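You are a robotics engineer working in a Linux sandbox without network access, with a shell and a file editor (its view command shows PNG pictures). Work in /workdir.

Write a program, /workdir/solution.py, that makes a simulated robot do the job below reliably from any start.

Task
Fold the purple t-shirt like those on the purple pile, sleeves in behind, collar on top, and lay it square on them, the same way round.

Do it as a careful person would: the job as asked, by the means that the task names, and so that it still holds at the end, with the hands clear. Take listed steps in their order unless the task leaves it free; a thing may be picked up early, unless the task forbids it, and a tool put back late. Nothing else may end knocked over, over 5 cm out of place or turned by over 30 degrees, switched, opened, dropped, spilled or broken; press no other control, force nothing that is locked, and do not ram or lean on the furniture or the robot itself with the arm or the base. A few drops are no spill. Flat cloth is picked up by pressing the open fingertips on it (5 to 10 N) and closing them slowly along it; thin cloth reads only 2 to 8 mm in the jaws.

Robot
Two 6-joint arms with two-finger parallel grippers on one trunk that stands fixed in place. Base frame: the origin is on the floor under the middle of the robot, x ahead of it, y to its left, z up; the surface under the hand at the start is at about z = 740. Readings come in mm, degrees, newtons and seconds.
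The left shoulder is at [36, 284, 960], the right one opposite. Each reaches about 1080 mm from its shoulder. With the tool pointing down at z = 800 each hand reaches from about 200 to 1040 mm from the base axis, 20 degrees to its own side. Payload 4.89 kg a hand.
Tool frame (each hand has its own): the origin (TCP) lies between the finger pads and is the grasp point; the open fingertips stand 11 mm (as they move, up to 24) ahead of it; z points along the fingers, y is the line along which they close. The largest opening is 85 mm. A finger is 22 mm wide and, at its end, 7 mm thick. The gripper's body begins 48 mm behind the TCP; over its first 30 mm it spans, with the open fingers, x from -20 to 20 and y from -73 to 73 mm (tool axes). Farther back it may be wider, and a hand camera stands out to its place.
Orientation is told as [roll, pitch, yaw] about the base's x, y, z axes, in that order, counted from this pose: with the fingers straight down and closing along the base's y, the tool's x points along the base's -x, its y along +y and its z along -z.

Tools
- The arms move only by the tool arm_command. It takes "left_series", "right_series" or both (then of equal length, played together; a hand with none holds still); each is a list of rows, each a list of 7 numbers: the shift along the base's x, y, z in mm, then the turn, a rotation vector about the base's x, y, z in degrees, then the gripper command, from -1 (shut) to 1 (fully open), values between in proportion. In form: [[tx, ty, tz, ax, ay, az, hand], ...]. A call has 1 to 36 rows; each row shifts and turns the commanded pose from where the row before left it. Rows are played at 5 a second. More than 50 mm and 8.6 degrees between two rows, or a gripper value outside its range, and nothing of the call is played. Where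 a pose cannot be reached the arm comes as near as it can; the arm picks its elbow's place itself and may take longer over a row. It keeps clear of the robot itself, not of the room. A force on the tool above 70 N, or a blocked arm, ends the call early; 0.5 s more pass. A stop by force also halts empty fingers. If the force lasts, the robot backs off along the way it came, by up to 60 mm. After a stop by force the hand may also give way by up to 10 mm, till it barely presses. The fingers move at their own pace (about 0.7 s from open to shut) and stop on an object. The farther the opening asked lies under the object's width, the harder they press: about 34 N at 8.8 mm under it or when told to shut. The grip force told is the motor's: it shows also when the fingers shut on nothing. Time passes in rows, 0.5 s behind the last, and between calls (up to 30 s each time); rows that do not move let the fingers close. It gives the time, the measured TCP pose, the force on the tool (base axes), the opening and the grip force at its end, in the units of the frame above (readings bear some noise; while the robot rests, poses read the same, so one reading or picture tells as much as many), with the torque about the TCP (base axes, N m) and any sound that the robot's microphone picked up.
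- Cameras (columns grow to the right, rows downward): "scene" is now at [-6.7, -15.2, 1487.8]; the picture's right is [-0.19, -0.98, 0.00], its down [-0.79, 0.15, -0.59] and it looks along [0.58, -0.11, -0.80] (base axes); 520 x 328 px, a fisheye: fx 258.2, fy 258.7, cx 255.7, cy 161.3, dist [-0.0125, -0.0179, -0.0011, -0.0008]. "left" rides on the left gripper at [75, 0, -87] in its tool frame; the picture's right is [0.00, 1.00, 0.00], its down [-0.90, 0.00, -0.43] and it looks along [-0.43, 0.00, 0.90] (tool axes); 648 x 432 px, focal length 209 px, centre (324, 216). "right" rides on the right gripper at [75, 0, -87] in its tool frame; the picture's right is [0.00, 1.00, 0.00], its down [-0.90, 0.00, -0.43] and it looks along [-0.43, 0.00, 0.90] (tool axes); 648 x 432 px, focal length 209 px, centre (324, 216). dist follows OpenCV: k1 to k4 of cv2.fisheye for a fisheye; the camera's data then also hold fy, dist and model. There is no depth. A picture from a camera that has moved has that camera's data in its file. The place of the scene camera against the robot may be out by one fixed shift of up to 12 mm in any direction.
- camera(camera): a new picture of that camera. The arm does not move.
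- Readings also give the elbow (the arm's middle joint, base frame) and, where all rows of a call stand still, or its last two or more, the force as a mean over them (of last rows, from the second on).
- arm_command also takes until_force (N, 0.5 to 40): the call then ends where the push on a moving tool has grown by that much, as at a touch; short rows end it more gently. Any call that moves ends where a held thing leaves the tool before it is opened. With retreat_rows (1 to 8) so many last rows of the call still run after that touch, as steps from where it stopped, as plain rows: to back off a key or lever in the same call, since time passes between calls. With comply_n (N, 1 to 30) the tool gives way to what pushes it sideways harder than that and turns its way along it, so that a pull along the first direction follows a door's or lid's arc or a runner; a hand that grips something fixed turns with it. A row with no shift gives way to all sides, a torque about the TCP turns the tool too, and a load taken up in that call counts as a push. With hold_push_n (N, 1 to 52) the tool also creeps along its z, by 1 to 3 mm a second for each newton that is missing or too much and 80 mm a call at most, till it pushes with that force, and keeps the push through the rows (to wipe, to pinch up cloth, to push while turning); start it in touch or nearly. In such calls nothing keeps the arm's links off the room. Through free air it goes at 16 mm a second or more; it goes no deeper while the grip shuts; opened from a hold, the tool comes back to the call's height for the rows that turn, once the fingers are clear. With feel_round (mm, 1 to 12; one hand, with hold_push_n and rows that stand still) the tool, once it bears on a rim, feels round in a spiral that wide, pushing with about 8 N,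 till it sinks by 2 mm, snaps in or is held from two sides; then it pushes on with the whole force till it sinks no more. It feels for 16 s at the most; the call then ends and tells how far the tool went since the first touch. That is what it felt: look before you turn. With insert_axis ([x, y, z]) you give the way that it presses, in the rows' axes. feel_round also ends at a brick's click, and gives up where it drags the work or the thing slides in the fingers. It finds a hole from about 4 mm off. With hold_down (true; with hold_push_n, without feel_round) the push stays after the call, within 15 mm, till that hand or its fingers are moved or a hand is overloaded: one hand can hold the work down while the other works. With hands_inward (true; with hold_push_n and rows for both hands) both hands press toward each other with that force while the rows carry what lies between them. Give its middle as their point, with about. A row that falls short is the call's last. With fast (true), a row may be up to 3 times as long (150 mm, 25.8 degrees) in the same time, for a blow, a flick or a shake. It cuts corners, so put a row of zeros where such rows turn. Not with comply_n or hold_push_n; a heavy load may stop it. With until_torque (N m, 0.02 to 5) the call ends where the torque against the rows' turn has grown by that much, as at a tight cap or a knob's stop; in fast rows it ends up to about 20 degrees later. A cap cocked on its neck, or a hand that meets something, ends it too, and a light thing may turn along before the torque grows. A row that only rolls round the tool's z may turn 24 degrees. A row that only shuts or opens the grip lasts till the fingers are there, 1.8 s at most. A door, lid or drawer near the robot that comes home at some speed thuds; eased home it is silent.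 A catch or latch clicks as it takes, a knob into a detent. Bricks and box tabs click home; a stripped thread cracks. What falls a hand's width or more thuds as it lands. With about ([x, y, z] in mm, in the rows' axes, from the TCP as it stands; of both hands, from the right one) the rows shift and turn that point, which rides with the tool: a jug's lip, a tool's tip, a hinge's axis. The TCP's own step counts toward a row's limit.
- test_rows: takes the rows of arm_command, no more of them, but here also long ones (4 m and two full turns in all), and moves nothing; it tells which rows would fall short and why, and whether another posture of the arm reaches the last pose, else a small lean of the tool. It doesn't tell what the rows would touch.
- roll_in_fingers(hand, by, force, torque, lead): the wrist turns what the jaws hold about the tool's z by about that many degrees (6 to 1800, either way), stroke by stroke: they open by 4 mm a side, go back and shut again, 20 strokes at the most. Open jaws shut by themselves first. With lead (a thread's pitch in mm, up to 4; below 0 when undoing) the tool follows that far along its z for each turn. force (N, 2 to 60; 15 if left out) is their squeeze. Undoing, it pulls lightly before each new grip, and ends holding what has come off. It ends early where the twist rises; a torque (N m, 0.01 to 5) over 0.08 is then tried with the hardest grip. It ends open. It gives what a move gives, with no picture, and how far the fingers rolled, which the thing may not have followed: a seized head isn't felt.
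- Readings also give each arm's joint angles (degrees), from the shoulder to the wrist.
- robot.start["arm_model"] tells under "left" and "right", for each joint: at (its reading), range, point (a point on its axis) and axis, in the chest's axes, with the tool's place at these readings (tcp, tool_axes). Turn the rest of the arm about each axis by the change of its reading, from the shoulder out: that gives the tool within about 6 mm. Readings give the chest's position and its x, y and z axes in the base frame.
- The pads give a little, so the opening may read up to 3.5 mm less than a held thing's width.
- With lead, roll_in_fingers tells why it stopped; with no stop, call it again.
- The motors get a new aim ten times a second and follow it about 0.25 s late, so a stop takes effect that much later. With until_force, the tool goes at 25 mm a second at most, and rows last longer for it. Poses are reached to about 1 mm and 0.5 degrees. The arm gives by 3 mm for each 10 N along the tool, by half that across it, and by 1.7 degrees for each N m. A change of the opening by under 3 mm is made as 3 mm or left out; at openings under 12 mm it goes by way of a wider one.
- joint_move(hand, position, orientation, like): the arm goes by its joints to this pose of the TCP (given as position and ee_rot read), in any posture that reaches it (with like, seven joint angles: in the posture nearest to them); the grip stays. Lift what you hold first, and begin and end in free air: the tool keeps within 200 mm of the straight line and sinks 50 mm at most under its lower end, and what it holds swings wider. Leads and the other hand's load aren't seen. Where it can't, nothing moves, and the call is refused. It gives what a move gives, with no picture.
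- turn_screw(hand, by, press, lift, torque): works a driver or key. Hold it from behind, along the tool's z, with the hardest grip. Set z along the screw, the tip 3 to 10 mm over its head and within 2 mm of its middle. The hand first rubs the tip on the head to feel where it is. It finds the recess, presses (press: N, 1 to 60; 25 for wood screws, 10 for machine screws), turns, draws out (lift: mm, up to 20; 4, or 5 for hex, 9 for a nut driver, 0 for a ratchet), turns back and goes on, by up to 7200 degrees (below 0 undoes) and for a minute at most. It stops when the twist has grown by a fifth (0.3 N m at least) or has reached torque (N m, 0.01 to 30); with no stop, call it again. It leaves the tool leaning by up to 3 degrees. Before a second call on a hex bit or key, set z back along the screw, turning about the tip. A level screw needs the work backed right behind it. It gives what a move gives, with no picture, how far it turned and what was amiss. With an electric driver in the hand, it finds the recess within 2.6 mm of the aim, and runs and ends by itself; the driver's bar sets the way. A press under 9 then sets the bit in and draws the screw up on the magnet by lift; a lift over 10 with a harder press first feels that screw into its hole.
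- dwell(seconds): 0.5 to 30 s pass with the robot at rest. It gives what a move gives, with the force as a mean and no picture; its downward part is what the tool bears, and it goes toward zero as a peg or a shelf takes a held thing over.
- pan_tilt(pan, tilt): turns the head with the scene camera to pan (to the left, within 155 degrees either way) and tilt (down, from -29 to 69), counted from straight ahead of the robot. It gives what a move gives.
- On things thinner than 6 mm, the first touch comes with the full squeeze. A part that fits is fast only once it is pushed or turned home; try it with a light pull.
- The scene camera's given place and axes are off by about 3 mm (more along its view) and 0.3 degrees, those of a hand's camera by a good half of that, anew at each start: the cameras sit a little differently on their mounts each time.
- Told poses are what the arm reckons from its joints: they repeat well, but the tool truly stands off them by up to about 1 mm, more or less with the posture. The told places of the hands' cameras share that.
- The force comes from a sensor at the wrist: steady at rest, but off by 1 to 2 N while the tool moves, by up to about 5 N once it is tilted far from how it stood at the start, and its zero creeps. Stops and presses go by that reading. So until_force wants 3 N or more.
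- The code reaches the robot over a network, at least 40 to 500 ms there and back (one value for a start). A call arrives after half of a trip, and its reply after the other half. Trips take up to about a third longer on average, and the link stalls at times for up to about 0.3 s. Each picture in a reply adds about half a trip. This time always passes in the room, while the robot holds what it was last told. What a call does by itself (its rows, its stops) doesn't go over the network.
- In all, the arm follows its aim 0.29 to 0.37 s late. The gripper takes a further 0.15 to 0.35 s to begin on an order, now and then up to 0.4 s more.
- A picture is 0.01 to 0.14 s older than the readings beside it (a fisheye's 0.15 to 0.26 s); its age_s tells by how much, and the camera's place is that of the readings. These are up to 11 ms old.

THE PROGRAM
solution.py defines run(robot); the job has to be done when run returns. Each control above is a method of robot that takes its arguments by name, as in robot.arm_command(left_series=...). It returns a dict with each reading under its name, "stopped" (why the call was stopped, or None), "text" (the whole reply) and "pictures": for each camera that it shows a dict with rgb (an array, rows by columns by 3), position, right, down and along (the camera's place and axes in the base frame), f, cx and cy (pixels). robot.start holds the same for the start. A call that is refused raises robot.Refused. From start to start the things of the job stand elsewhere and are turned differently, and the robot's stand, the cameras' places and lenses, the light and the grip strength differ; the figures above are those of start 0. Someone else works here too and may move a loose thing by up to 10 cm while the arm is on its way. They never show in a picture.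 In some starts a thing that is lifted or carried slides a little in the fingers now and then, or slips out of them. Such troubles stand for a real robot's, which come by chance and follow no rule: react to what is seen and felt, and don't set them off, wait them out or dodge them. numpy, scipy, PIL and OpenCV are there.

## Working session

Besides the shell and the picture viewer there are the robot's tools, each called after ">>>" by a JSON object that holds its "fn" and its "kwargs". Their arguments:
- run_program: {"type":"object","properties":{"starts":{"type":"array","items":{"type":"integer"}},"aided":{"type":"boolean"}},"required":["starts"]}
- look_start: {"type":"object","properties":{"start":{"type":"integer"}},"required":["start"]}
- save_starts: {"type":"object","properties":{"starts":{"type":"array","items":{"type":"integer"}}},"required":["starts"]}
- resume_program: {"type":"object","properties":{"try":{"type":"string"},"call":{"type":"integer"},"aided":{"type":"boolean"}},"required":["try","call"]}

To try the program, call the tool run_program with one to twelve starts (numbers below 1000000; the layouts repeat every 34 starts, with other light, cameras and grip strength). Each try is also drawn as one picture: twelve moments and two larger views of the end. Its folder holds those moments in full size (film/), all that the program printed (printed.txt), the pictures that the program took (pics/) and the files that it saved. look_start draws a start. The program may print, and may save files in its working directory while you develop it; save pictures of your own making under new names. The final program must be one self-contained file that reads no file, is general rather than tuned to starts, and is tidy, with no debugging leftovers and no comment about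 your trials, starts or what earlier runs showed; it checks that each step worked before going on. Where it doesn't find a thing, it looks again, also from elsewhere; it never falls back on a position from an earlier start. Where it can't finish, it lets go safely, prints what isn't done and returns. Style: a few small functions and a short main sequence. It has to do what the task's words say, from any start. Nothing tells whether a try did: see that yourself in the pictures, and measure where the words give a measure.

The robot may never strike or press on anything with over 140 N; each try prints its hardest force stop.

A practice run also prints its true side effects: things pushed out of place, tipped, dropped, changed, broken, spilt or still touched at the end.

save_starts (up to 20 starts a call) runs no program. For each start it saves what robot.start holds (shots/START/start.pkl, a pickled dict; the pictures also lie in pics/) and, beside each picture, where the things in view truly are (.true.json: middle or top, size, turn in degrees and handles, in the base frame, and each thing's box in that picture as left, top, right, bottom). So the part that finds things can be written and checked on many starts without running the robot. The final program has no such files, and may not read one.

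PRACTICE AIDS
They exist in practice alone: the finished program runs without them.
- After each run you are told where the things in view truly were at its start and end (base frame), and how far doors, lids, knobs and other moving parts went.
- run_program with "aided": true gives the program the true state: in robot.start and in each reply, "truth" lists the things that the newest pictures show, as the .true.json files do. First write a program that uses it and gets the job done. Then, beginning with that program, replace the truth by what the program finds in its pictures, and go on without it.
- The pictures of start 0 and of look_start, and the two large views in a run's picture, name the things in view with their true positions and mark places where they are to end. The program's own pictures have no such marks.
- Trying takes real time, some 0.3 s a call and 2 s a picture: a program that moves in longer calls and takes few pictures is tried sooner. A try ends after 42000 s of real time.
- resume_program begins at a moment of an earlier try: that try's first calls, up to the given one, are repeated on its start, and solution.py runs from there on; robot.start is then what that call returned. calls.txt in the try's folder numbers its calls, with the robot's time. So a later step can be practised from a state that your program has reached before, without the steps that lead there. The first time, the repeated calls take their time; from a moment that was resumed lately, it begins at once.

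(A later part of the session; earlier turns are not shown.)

View /tmp/m.png

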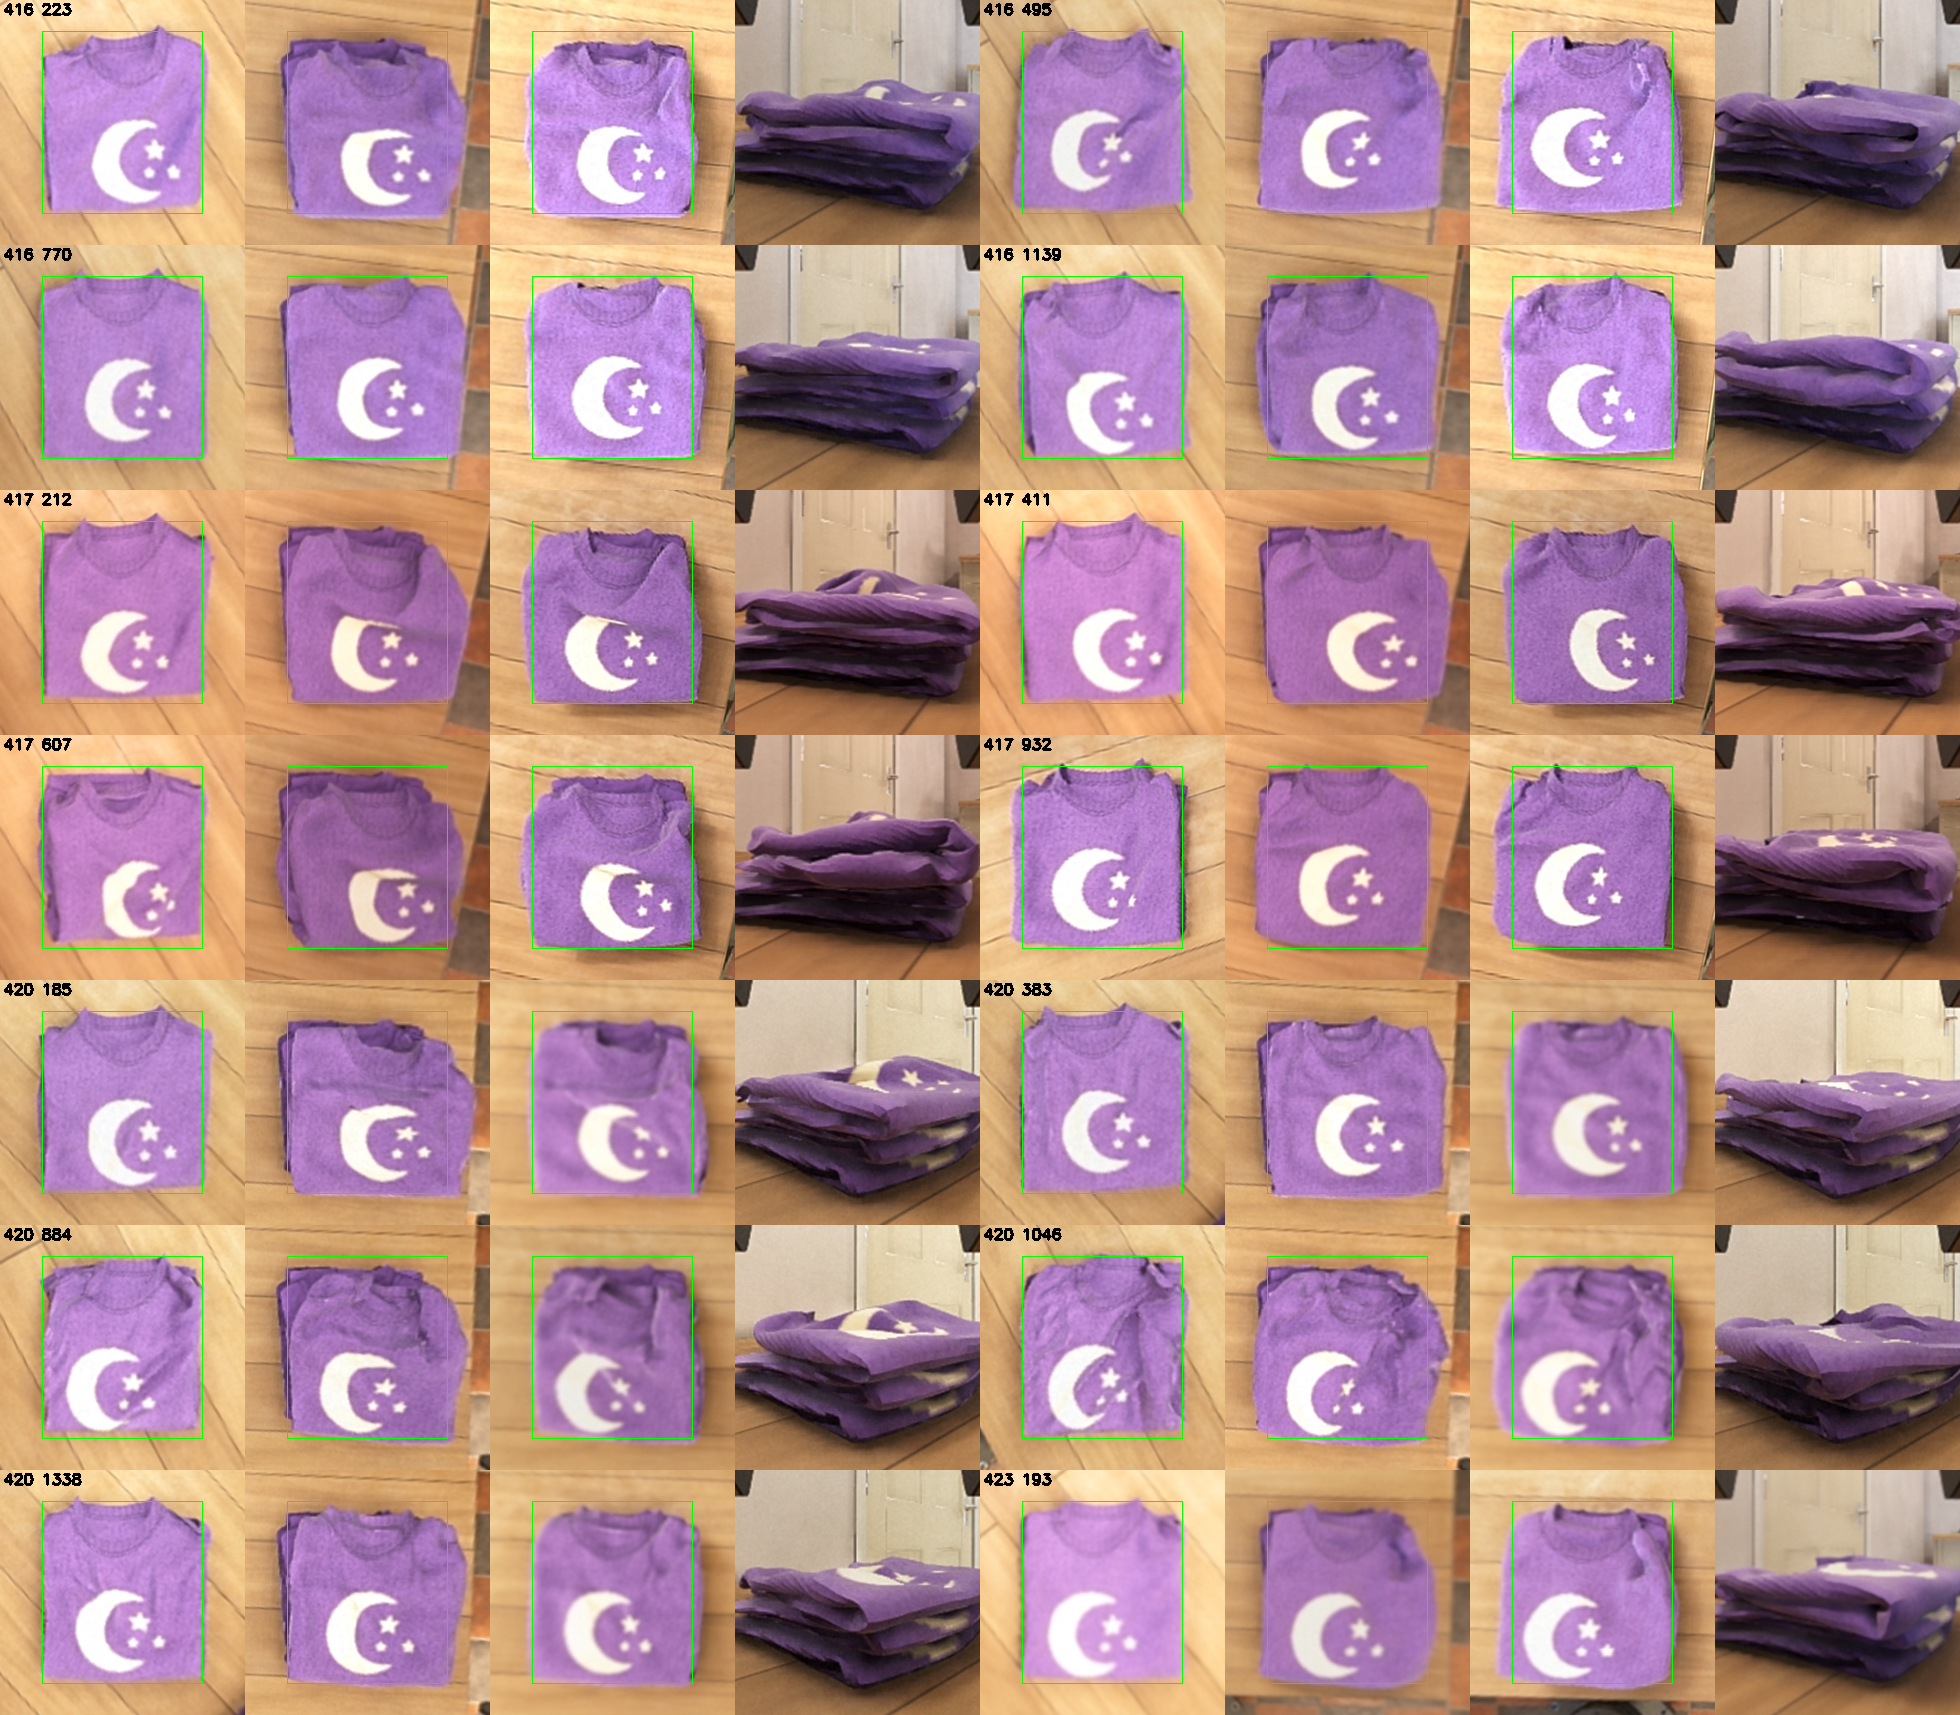

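```bash
cd /workdir; cat src/f_steps.py; sed -n 1,186p src/d_arms.py
```

```text
# ---------------------------------------------------------------- looking

def stand_back(arms, hands=HANDS):
    """Draws the hands back to their own sides, one by one if the arms are in each other's way."""
    stop = {hand: reaching(hand, BASE[hand] + (380, 30 * SIDE[hand]), 420, 0, WIDE_OPEN) for hand in hands}
    if not arms.move(stop):
        for hand in [*hands] * 2:
            arms.move({hand: stop[hand]})


def overhead(hand, spot, height):
    """The pose from which the hand's camera looks down on the spot and on what lies inward of it."""
    offset = spot - BASE[hand]
    spot = BASE[hand] + unit(offset) * np.clip(np.linalg.norm(offset), 330, 870)
    return reaching(hand, spot, height, -90 * SIDE[hand], WIDE_OPEN)


def pile_from_above(arms, expected, radius):
    """The pile as the right hand's camera sees it, if it is that near to where it is expected."""
    arms.move({"right": overhead("right", expected.centre + (0, 30), 250)})
    return find_pile(arms.picture("right"), expected.centre, radius)


def survey(arms):
    """Finds the table and the pile, turning the head until it has."""
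    pictures = list(arms.robot.start["pictures"].values())
    for pan in (0, -40, 40):
        arms.turn_head(pan)
        pictures.insert(0, arms.picture("scene"))
        table = find_table(pictures)
        pile = next(filter(None, (find_pile(picture, np.array([600.0, 0.0]), 800) for picture in pictures)), None)
        if table and pile:
            stand_back(arms, ["left"])
            return Bench(table, pile_from_above(arms, pile, 150) or pile)
        stand_back(arms)
    raise GiveUp("the table or the pile was not found")


def locate(arms, bench):
    """Roughly where the loose shirt lies, as the head's camera sees it; None if it is not beside the pile."""
    grid = Grid((800, 0), 900, 5.0)
    for pan in (None, -40, 40):
        if pan:
            stand_back(arms)
            arms.turn_head(pan)
        picture = arms.picture("scene")
        cloth, _ = cloth_masks(grid.view(picture, TABLE_Z + 15), grid.step)
        free = from_pile(bench.pile, PILE_HEIGHT * (2 if bench.laden else 1), picture, grid.points) > 35
        parts = blobs(cloth & free & (bench.table.outside(grid.points) < 0), 9000 / grid.step ** 2)
        if parts:
            return grid.points[parts[0]].mean(0)
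    return None


def pictures_from_above(arms, centre):
    stop = {hand: overhead(hand, centre + (0, 130 * SIDE[hand]), 430) for hand in HANDS}
    if not arms.move(stop):
        stand_back(arms)
        arms.move(stop)
    return [arms.picture(hand) for hand in HANDS]


def look(arms, bench, centre, thickness=4):
    """The loose shirt from above, with both hands' cameras."""
    for _ in range(4):
        sight = sight_of(pictures_from_above(arms, centre), bench, centre, thickness)
        if not sight:
            break
        if abs(sight.centre[1] - centre[1]) < 120:
            bench.loose = sight.outline
            return sight
        centre = sight.centre
    raise Trouble("the shirt is not where it was left")


def print_faces_robot(arms, bench):
    """Whether the head's camera sees the print on the shirt that hangs between the hands."""
    picture = arms.picture("scene")
    below = (arms.pose["left"].point + arms.pose["right"].point) / 2 - (0, 0, 170)
    pixel = project(picture, below[None])[0, ::-1]
    purple = is_purple(picture["rgb"])
    parts = blobs(morph(purple, cv2.MORPH_OPEN, 1), 300)
    if not parts:
        raise Trouble("no shirt hangs between the hands")
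    shirt = min(parts, key=lambda part: distance(np.argwhere(part), pixel).min())
    pale = np.uint8(is_pale(picture["rgb"], shirt, 1))
    pile = project(picture, np.column_stack([bench.pile.corners(), [TABLE_Z + PILE_HEIGHT] * 4]))
    if np.abs(pile).max() < 1000:
        cv2.fillConvexPoly(pale, np.int32(pile), 0)
    return (pale & ~purple & ndimage.binary_fill_holes(morph(shirt, cv2.MORPH_CLOSE, 4))).sum() > 50


# ---------------------------------------------------------------- handling cloth

# What the shut jaws read at most with nothing, one layer, and the upper half of a folded shirt between them.
NO_CLOTH, ONE_LAYER, UPPER_HALF = 1.0, 2.3, 6.8


def spots_of(grips):
    return {hand: grips[hand].spot for hand in HANDS}


def try_pinch(arms, grips, thickness, push, turn):
    """Presses open fingertips on the cloth and closes them; gives how much each hand then holds."""
    poses = {hand: pinching(hand, grip, [grips[other].spot for other in grips if other != hand], turn)
             for hand, grip in grips.items()}
    above = {hand: reaching(hand, pose.point[:2], 120, pose.yaw, pose.opening) for hand, pose in poses.items()}
    if not arms.move(above, {hand: pose.shifted(z=thickness + 2) for hand, pose in poses.items()}):
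        raise Trouble("the hands were stopped on their way to the cloth")
    openings = {hand: [grip.opening] * 3 + [0] for hand, grip in grips.items()}
    arms.jaws(openings, hold_push_n=push, insert_axis=[0, 0, -1])
    return {hand: arms.reply[hand + "_opening"] for hand in grips}


def pinch(arms, grips, thickness=6.0, push=7, turn=0.0):
    if min(try_pinch(arms, grips, thickness, push, turn).values()) < NO_CLOTH:
        raise Missed("a pinch missed the cloth")


def carry(arms, *stops, **options):
    """A move with cloth in the hands, which has to be there still at its end."""
    held = arms.holding()
    if not arms.move(*stops, **options) or arms.holding() != held:
        raise Trouble("the cloth slipped, or a hand was stopped")


def release(arms, hands=HANDS, opening=34.0):
    """Opens the jaws and draws the fingers out of the cloth along themselves."""
    arms.let_go_at = list(arms.spots(hands).values())
    arms.jaws({hand: [opening] for hand in hands})
    back = {hand: arms.pose[hand].shifted(*-35 * arms.pose[hand].pointing()) for hand in hands}
    arms.move(back, {hand: reaching(hand, pose.point[:2], pose.point[2] - TABLE_Z + 80, pose.yaw, opening)
                     for hand, pose in back.items()})


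def lay_strip(arms, bench, hand):
    """Hangs the shirt from one hand and lays it out in a line, both ends within reach; gives where it then lies."""
    def cost(_, at):
        held, free, start = at(0, 0), at(480, 0), at(500, 0)
        return (strain(hand, held) + strain(hand, start, 930) + bench.near_wall(held, start)
                + np.minimum(pair_strain(held, free), pair_strain(free, held)) + bench.cover(at, (0, 500), (-90, 90)))

    _, frame = bench.best(range(0, 360, 20), cost)
    carry(arms, arms.to(arms.spots([hand]), max(250, arms.height(hand))),
          *(arms.to({hand: frame.place((a, 0))}, height) for a, height in ((500, 590), (60, 60), (0, 15))))
    release(arms, [hand])
    return frame.place((250, 0))


def let_go(arms, bench):
    """Puts down whatever is still held after a step has failed, and lifts the hands."""
    for _ in range(3):
        aloft = [hand for hand in arms.holding() if arms.height(hand) > 100]
        try:
            if len(aloft) == 1:
                free = [hand for hand in HANDS if hand not in aloft]
                release(arms, free)
                stand_back(arms, free)
                lay_strip(arms, bench, aloft[0])
                return
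            if aloft:
                carry(arms, arms.to(arms.spots(), 70))
            break
        except Trouble:
            continue
    release(arms)


# ---------------------------------------------------------------- the arms

SIDE = {"left": 1, "right": -1}
BASE = {hand: np.array([60.0, 420.0 * side]) for hand, side in SIDE.items()}
SHOULDER_Z, UPPER_ARM, FOREARM, WRIST_OFFSET, WRIST_LINK = 960.0, 425.0, 392.0, 134.0, 100.0
HAND_LENGTH, FINGERTIP, WIDE_OPEN = 264.0, 22.0, 85.0
ARM_SPAN = (170.0, 803.0)                   # from the shoulder to the forearm's end
UPRIGHT_REACH, FULL_REACH = 895.0, 1035.0   # along the table, with the hand upright and leaning outward


class Pose(namedtuple("Pose", "point yaw lean opening")):
    """Where the fingertips are, the hand's turn, the way it leans (degrees along x and y), the jaws' opening."""

    def rotation(self):
        return (Rotation.from_rotvec([self.lean[1], -self.lean[0], 0], degrees=True)
                * Rotation.from_euler("z", self.yaw, degrees=True))

    def pointing(self):
        angle = np.radians(np.linalg.norm(self.lean))
        return np.append(unit(self.lean) * np.sin(angle), -np.cos(angle))

    def tcp(self):
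        return self.point - FINGERTIP * self.pointing()

    def blend(self, other, part):
        return Pose(*(a + (b - a) * part for a, b in zip(self[:3], other[:3])), other.opening)

    def shifted(self, x=0.0, y=0.0, z=0.0):
        return self._replace(point=self.point + (x, y, z))


def arm_heading(hand, point):
    """The direction of the upright plane in which the arm lies when its wrist is over the point."""
    offset = point[:2] - BASE[hand]
    return bearing(offset) + SIDE[hand] * np.degrees(np.arcsin(WRIST_OFFSET / max(np.linalg.norm(offset), 140)))


def arm_span(hand, pose):
    """How far the forearm's end has to be from the shoulder for this pose."""
    pointing = pose.pointing()
    wrist = pose.point - HAND_LENGTH * pointing
    outward = along(arm_heading(hand, wrist))
    wrist = wrist - WRIST_LINK * unit(np.cross(pointing, np.append(across(outward), 0)))
    return np.hypot(max((wrist[:2] - BASE[hand]) @ outward, 0), wrist[2] - SHOULDER_Z)


def reaching(hand, spot, height, yaw, opening=0.0, lean=(0, 0), outward=None):
    """The pose at that height over the table, leaning otherwise than asked only where the arm's length needs it."""
    point = np.append(spot, TABLE_Z + height)
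    heading = arm_heading(hand, point)
    asked = Pose(point, heading + np.clip(yaw - heading, -160, 160), np.asarray(lean, float), opening)
    most = np.interp(height, [0, 150], [40, 70]) * np.sign(arm_span(hand, asked) - ARM_SPAN[0])
    utmost = asked._replace(lean=most * along(heading if outward is None else outward))
    poses = (asked.blend(utmost, part) for part in np.linspace(0, 1, 36))
    return next((pose for pose in poses if ARM_SPAN[0] <= arm_span(hand, pose) <= ARM_SPAN[1]), utmost)


def pinching(hand, grip, others, turn):
    """Both fingertips on the table, the camera away from the other hand, the wrist free for the turn to come."""
    heading, reach = arm_heading(hand, grip.spot), distance(grip.spot, BASE[hand])
    liked, freedom = heading, np.interp(reach, [UPRIGHT_REACH, FULL_REACH], [60, 10])
    if reach < UPRIGHT_REACH:
        crowd = sum(400 * unit(other - grip.spot) / distance(other, grip.spot) for other in others)
        away = np.clip(wrap(bearing(along(heading) + crowd) - heading), -60, 60)
        liked, freedom = heading + (away if abs(turn) < 30 else np.clip(-turn / 2, -70, 70)), 90
    yaw = liked + np.clip(wrap(bearing(grip.inward) + 90 - liked, 180), -freedom, freedom)
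    outward = yaw if abs(yaw - heading) < 61 else heading
    pose = reaching(hand, grip.spot, 0, yaw, grip.opening, grip.dip * grip.inward, outward)
    return pose.shifted(z=11 * np.sin(np.radians(np.linalg.norm(pose.lean))))


def swing(spots):
    """How far the line through both hands' spots is turned from lying square in front of the robot."""
    return wrap(bearing(spots["left"] - spots["right"]) - 90)


def between(start, end, part):
    """The hands' poses part of the way along; two hands swing round each other instead of cutting the corner."""
    poses = {hand: start[hand].blend(end[hand], part) for hand in start}
    if len(poses) < 2:
        return poses
    first, now, last = ({hand: stop[hand].point[:2] for hand in HANDS} for stop in (start, poses, end))
    angle = np.interp(part, [0, 1], [swing(first), swing(last)])
    width = np.interp(part, [0, 1], [distance(*first.values()), distance(*last.values())])
    missing = width * along(angle + 90) - (now["left"] - now["right"])
    return {hand: pose.shifted(*SIDE[hand] * missing / 2) for hand, pose in poses.items()}


def row_to(start, end):
    """The row of arm_command that takes a hand from one pose to another."""
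    turn = (end.rotation() * start.rotation().inv()).as_rotvec(degrees=True)
    return [*(end.tcp() - start.tcp()), *turn, 2 * end.opening / WIDE_OPEN - 1]


def rows_between(start, end, step):
    """The fewest rows that take the hands from start to end by at most step mm and 8 degrees a row."""
    for count in itertools.count(1):
        path = [between(start, end, i / count) for i in range(count + 1)]
        rows = {hand: np.array([row_to(a[hand], b[hand]) for a, b in itertools.pairwise(path)]) for hand in start}
        every = np.vstack(list(rows.values()))
        yaw = max(abs(end[hand].yaw - start[hand].yaw) for hand in start) / count
        if distance(every[:, :3], 0).max() <= step and max(yaw, *distance(every[:, 3:6], 0)) <= 8:
            return rows


class Arms:
    """Moves the two hands and the head, and keeps track of where they are."""

    def __init__(self, robot):
        self.robot, self.pan, self.let_go_at = robot, 0.0, []
        self.pose = {hand: Pose(None, 0.0, None, WIDE_OPEN) for hand in HANDS}
        self.read(robot.start)

    def read(self, reply):
        """Takes the hands' poses from a reply; the openings stay those that were asked for."""
        self.reply = reply
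        for hand, last in self.pose.items():
            rotation = Rotation.from_euler("xyz", reply[hand + "_ee_rot"], degrees=True)
            pointing = rotation.apply([0, 0, -1])
            lean = unit(pointing[:2]) * np.degrees(np.arccos(min(1.0, -pointing[2])))
            upright = Rotation.from_rotvec([lean[1], -lean[0], 0], degrees=True).inv() * rotation
            point = reply[hand + "_position"] + FINGERTIP * pointing
            heading = arm_heading(hand, point)
            yaw = heading + wrap(upright.as_rotvec(degrees=True)[2] - heading)
            self.pose[hand] = Pose(point, yaw, lean, last.opening)

    def play(self, series, **options):
        """Sends rows for the hands named; tells whether all of them were played."""
        for first in range(0, max(map(len, series.values())), 36):
            part = {hand: np.array(rows[first:first + 36], float).tolist() for hand, rows in series.items()}
            try:
                self.read(self.robot.arm_command(**{hand + "_series": rows for hand, rows in part.items()}, **options))
            except self.robot.Refused:
                return False
            for hand, rows in part.items():
                self.pose[hand] = self.pose[hand]._replace(opening=(rows[-1][6] + 1) * WIDE_OPEN / 2)
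            if self.reply["stopped"]:
                return False
        return True

    def move(self, *stops, step=48.0, **options):
        """Takes the hands through the stops, each a pose for one or both of them; tells whether they got there."""
        at = {hand: self.pose[hand] for hand in HANDS if any(hand in stop for stop in stops)}
        legs = []
        for stop in stops:
            legs.append(rows_between(at, {**at, **stop}, step))
            at.update(stop)
        played = self.play({hand: np.vstack([leg[hand] for leg in legs]) for hand in at}, **options)
        return played and all(distance(self.pose[hand].point, pose.point) < 25 for hand, pose in at.items())

    def jaws(self, openings, **options):
        """Rows that stand still, one for each of a hand's openings."""
        rows = {hand: [[0] * 6 + [2 * mm / WIDE_OPEN - 1] for mm in series] for hand, series in openings.items()}
        return self.play(rows, **options)

    def to(self, spots, height, turn=0.0, lean=(0, 0)):
        """A stop with the hands over these spots at one height or one each, their jaws as they are."""
        return {hand: reaching(hand, spot, level, self.pose[hand].yaw + turn, self.pose[hand].opening, lean)
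                for (hand, spot), level in zip(spots.items(), np.broadcast_to(height, len(spots)))}

    def spots(self, hands=HANDS):
        return {hand: self.pose[hand].point[:2] for hand in hands}

    def height(self, hand):
        return self.pose[hand].point[2] - TABLE_Z

    def holding(self, least=0.6):
        """The hands that are shut on at least so much."""
        return [hand for hand in HANDS if self.pose[hand].opening == 0 and self.reply[hand + "_opening"] > least]

    def held_near(self, point):
        """Whether a hand last let go of the cloth about here."""
        return any(distance(point, spot) < 60 for spot in self.let_go_at)

    def leeway(self):
        """By how much the checks are eased, as the time for the job runs out."""
        return np.interp(self.reply["clock"], [0.8 * PATIENCE, PATIENCE], [1, 1.6])

    def turn_head(self, pan):
        self.pan = float(pan)
        self.robot.pan_tilt(pan=self.pan, tilt=47)

    def picture(self, camera):
        return self.robot.camera(camera=camera)["pictures"][camera]
```

```bash
cd /workdir; for b in 024 025 033; do echo == $b; python3 /tmp/all33.py $(ls runs | grep ^${b}_) 2>&1 | cut -c1-170; cp /tmp/m.png /tmp/m_$b.png; done; diff src_025/i_pile.py src/i_pile.py
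```

```text
== 024
Traceback (most recent call last):
  File "/tmp/all33.py", line 40, in <module>
    top.sheet(ts,8)
    ~~~~~~~~~^^^^^^
  File "/workdir/dev/top.py", line 24, in sheet
    Image.fromarray(np.vstack([np.hstack(ts[i:i+cols]) for i in range(0,len(ts),cols)])).save('/tmp/m.png')
                    ~~~~~~~~~^^^^^^^^^^^^^^^^^^^^^^^^^^^^^^^^^^^^^^^^^^^^^^^^^^^^^^^^^^
ValueError: need at least one array to concatenate
== 025
400 t 196 #97 packet 233 x 209 hd 62 pile -15 on pile 229 x 221 off [-6. -0.] h 36 moon [-45.  -0.] turn -6 out 9 creases 0.037 []
401 t 346 #154 packet 212 x 215 hd 60 pile -8 on pile 234 x 227 off [-1.  3.] h 43 moon [-49.  27.] turn -12 out 18 creases 0.083 ['a part sticks out']
402 t 292 #132 packet 240 x 215 hd 323 pile -53 on pile 241 x 225 off [-4.  4.] h 41 moon [-42.  15.] turn -5 out 18 creases 0.099 ['a part sticks out']
402 t 641 #277 packet 227 x 210 hd 39 pile -57 on pile 234 x 218 off [-2. -5.] h 49 moon [-43. -17.] turn 3 out 14 creases 0.162 []
402 t1484 #574 packet 223 x 219 hd 55 pile -63 on pile 243 x 220 off [-7.  8.] h 43 moon [-45.  -9.] turn 1 out 15 creases 0.216 []
403 t 294 #147 packet 233 x 212 hd 72 pile -4 on pile 230 x 230 off [-7. -2.] h 36 moon [-45.   3.] turn 0 out 15 creases 0.041 []
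404 t 244 #110 packet 223 x 208 hd 332 pile 5 on pile 228 x 218 off [-2.  5.] h 37 moon [-47.   9.] turn -2 out 11 creases 0.066 []
405 t 899 #391 packet 231 x 218 hd 39 pile -7 on pile 227 x 226 off [-5.  1.] h 35 moon [-39. -10.] turn 0 out 9 creases 0.012 []
406 t1353 #547 packet 203 x 206 hd -48 pile -39 on pile 237 x 215 off [-3.  5.] h 44 moon [-65.  14.] turn -7 out 9 creases 0.175 []
407 t 268 #125 packet 232 x 217 hd 49 pile 3 on pile 229 x 235 off [-4. -2.] h 37 moon [-44. -12.] turn 3 out 17 creases 0.004 []
408 t 226 #109 packet 225 x 215 hd 334 pile 12 on pile 233 x 221 off [-1.  3.] h 39 moon [-47.  14.] turn -4 out 9 creases 0.046 []
410 t 258 #113 packet 229 x 206 hd -19 pile 2 on pile 228 x 218 off [-7.  5.] h 36 moon [-47.  10.] turn 0 out 13 creases 0.083 []
411 t 288 #135 packet 234 x 214 hd 37 pile 3 on pile 225 x 227 off [-1. -3.] h 34 moon [-33.  -5.] turn 3 out 13 creases 0.027 []
== 033
412 t 342 #165 packet 229 x 206 hd -16 pile 16 on pile 229 x 221 off [0. 2.] h 36 moon [-48.   1.] turn 2 out 9 creases 0.015 []
413 t 212 #112 packet 232 x 219 hd 50 pile -3 on pile 232 x 237 off [-10.  -1.] h 41 moon [-59.  -7.] turn -3 out 16 creases 0.118 []
414 t 341 #158 packet 214 x 214 hd -38 pile -49 on pile 233 x 220 off [-3.  5.] h 41 moon [-55.  28.] turn -6 out 13 creases 0.031 []
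415 t 203 #99 packet 225 x 205 hd 45 pile -6 on pile 230 x 227 off [-8. -0.] h 39 moon [-53. -21.] turn 3 out 12 creases 0.06 []
416 t 223 #111 packet 226 x 208 hd 58 pile 7 on pile 234 x 218 off [-9.  1.] h 47 moon [-55. -17.] turn 5 out 9 creases 0.077 []
416 t 495 #234 packet 224 x 226 hd 59 pile 7 on pile 228 x 234 off [-5. -1.] h 47 moon [-39.   8.] turn 2 out 14 creases 0.069 []
416 t 770 #353 packet 238 x 215 hd 60 pile 7 on pile 232 x 230 off [-5. -6.] h 39 moon [-43. -13.] turn 6 out 18 creases 0.029 ['a part sticks out']
416 t1139 #503 packet 224 x 221 hd 56 pile 7 on pile 227 x 230 off [-1.  3.] h 39 moon [-51.  -5.] turn 2 out 15 creases 0.051 []
417 t 212 #98 packet 232 x 215 hd 57 pile 13 on pile 231 x 224 off [-5. -1.] h 48 moon [-50.  -4.] turn 4 out 13 creases 0.091 []
417 t 411 #185 packet 232 x 215 hd 58 pile 13 on pile 231 x 236 off [-5. -6.] h 38 moon [-50. -27.] turn 9 out 20 creases 0.02 ['a part sticks out']
417 t 607 #269 packet 222 x 215 hd 59 pile 13 on pile 231 x 227 off [-5.  1.] h 50 moon [-57. -18.] turn 12 out 14 creases 0.122 []
417 t 932 #395 packet 229 x 217 hd 341 pile 13 on pile 232 x 226 off [-2.  8.] h 31 moon [-40.  10.] turn -2 out 17 creases 0.039 []
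418 t 186 #96 packet 223 x 205 hd 61 pile 14 on pile 223 x 216 off [-3.  2.] h 36 moon [-57.  -3.] turn 1 out 8 creases 0.004 []
419 t 251 #122 packet 225 x 211 hd 333 pile 9 on pile 228 x 223 off [-0.  7.] h 36 moon [-48.  16.] turn -4 out 14 creases 0.012 []
420 t 185 #97 packet 232 x 219 hd 46 pile 3 on pile 229 x 234 off [-9. -3.] h 50 moon [-50. -17.] turn 4 out 21 creases 0.144 ['a part sticks out']
420 t 383 #188 packet 235 x 217 hd 47 pile 2 on pile 230 x 239 off [-10.  -5.] h 33 moon [-44. -11.] turn 9 out 20 creases 0.082 ['a part sticks out']
420 t 884 #405 packet 225 x 208 hd 61 pile 2 on pile 229 x 232 off [-10.  -1.] h 52 moon [-59.   8.] turn -3 out 15 creases 0.171 []
420 t1046 #474 packet 228 x 215 hd 62 pile 3 on pile 231 x 239 off [-11.   3.] h 48 moon [-62.  28.] turn -13 out 20 creases 0.218 ['a part sticks out']
420 t1338 #597 packet 234 x 211 hd 47 pile 2 on pile 228 x 231 off [-8. -1.] h 38 moon [-55.  -0.] turn 1 out 14 creases 0.068 []
421 t 315 #144 packet 234 x 226 hd 333 pile -43 on pile 239 x 228 off [-4.  0.] h 38 moon [-62.   7.] turn 0 out 9 creases 0.142 []
422 t 311 #145 packet 226 x 211 hd 332 pile -2 on pile 222 x 223 off [-0. -2.] h 38 moon [-36.   6.] turn -4 out 10 creases 0.053 []
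423 t 193 #96 packet 231 x 212 hd 52 pile 1 on pile 231 x 221 off [-8.  3.] h 41 moon [-59.  19.] turn -5 out 10 creases 0.069 []
30c30
<     if distance(goal.centre, bench.pile.centre) <= 25 or (bench.lane(goal).outside(bench.loose) <= 30).any():
---
>     if distance(goal.centre, bench.pile.centre) <= 25 or (bench.lane(goal).outside(bench.loose) <= 20).any():
45c45
< def faults_of(sight, box, leeway):
---
> def faults_of(sight, box, leeway=1.0):
50c50
<     sizes = {"its collar is out of place": max(abs(box.length / 2 - moon[0] - 168) / 20, abs(moon[1]) / 30),
---
>     sizes = {"its collar is out of place": max(abs(box.length / 2 - moon[0] - 166) / 22, abs(moon[1]) / 30),
57a58,64
> def over_packet(packet, held, part, rise, level=0.0):
>     """The hands' spots and heights, that part of the way to the fold and so many lengths of the packet up."""
>     own = np.array([held[hand] for hand in HANDS])
>     lengths = packet.length / 2 + own[:, 0]
>     return dict(zip(HANDS, packet.place(own - np.outer(lengths, (part, 0))))), level + rise * lengths
> 
> 
69,71c76,79
<     depth = packet.length / 2 + np.mean([own[0] for own in held.values()])
<     carry(arms, *(arms.to({hand: packet.place(own - (part * depth, 0)) for hand, own in held.items()}, rise * depth)
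<                   for part, rise in ((0.15, 0.6), (0.7, 1.05), (0.85, 1.5))), step=30)
---
>     for hand in HANDS:  # jaws that reach no other way than crosswise hold the packet shorter
>         held[hand][0] -= 24 * max(0.9 - abs(along(arms.pose[hand].yaw + 90) @ packet.axes()[0]), 0)
>     lifting = ((0.15, 0.6), (0.7, 1.05), (0.85, 1.5))
>     carry(arms, *(arms.to(*over_packet(packet, held, part, rise)) for part, rise in lifting), step=30)
77,80c85,87
<     pile, depth = bench.pile, packet.length / 2 + np.mean([own[0] for own in held.values()])
<     stops = [arms.to({hand: pile.place(own - (8 + part * depth, 0)) for hand, own in held.items()},
<                      PILE_HEIGHT + 16 + rise * depth, wrap(pile.heading - packet.heading), -lean * pile.axes()[0])
<              for part, rise, lean in LAYING]
---
>     goal = Box(bench.pile.place((-8, 0)), bench.pile.heading, *packet[2:])
>     stops = [arms.to(*over_packet(goal, held, part, rise, PILE_HEIGHT + 16), wrap(goal.heading - packet.heading),
>                      -lean * goal.axes()[0]) for part, rise, lean in LAYING]
137c144
<     faults = faults_of(sight, Box(pile.centre, pile.heading, *PILE_SIZE), arms.leeway())
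---
>     faults = faults_of(sight, Box(pile.centre, pile.heading, *PILE_SIZE))
139c146
<     if height_on_pile(arms, pile) > THICKEST * arms.leeway():
---
>     if height_on_pile(arms, pile) > THICKEST:
```

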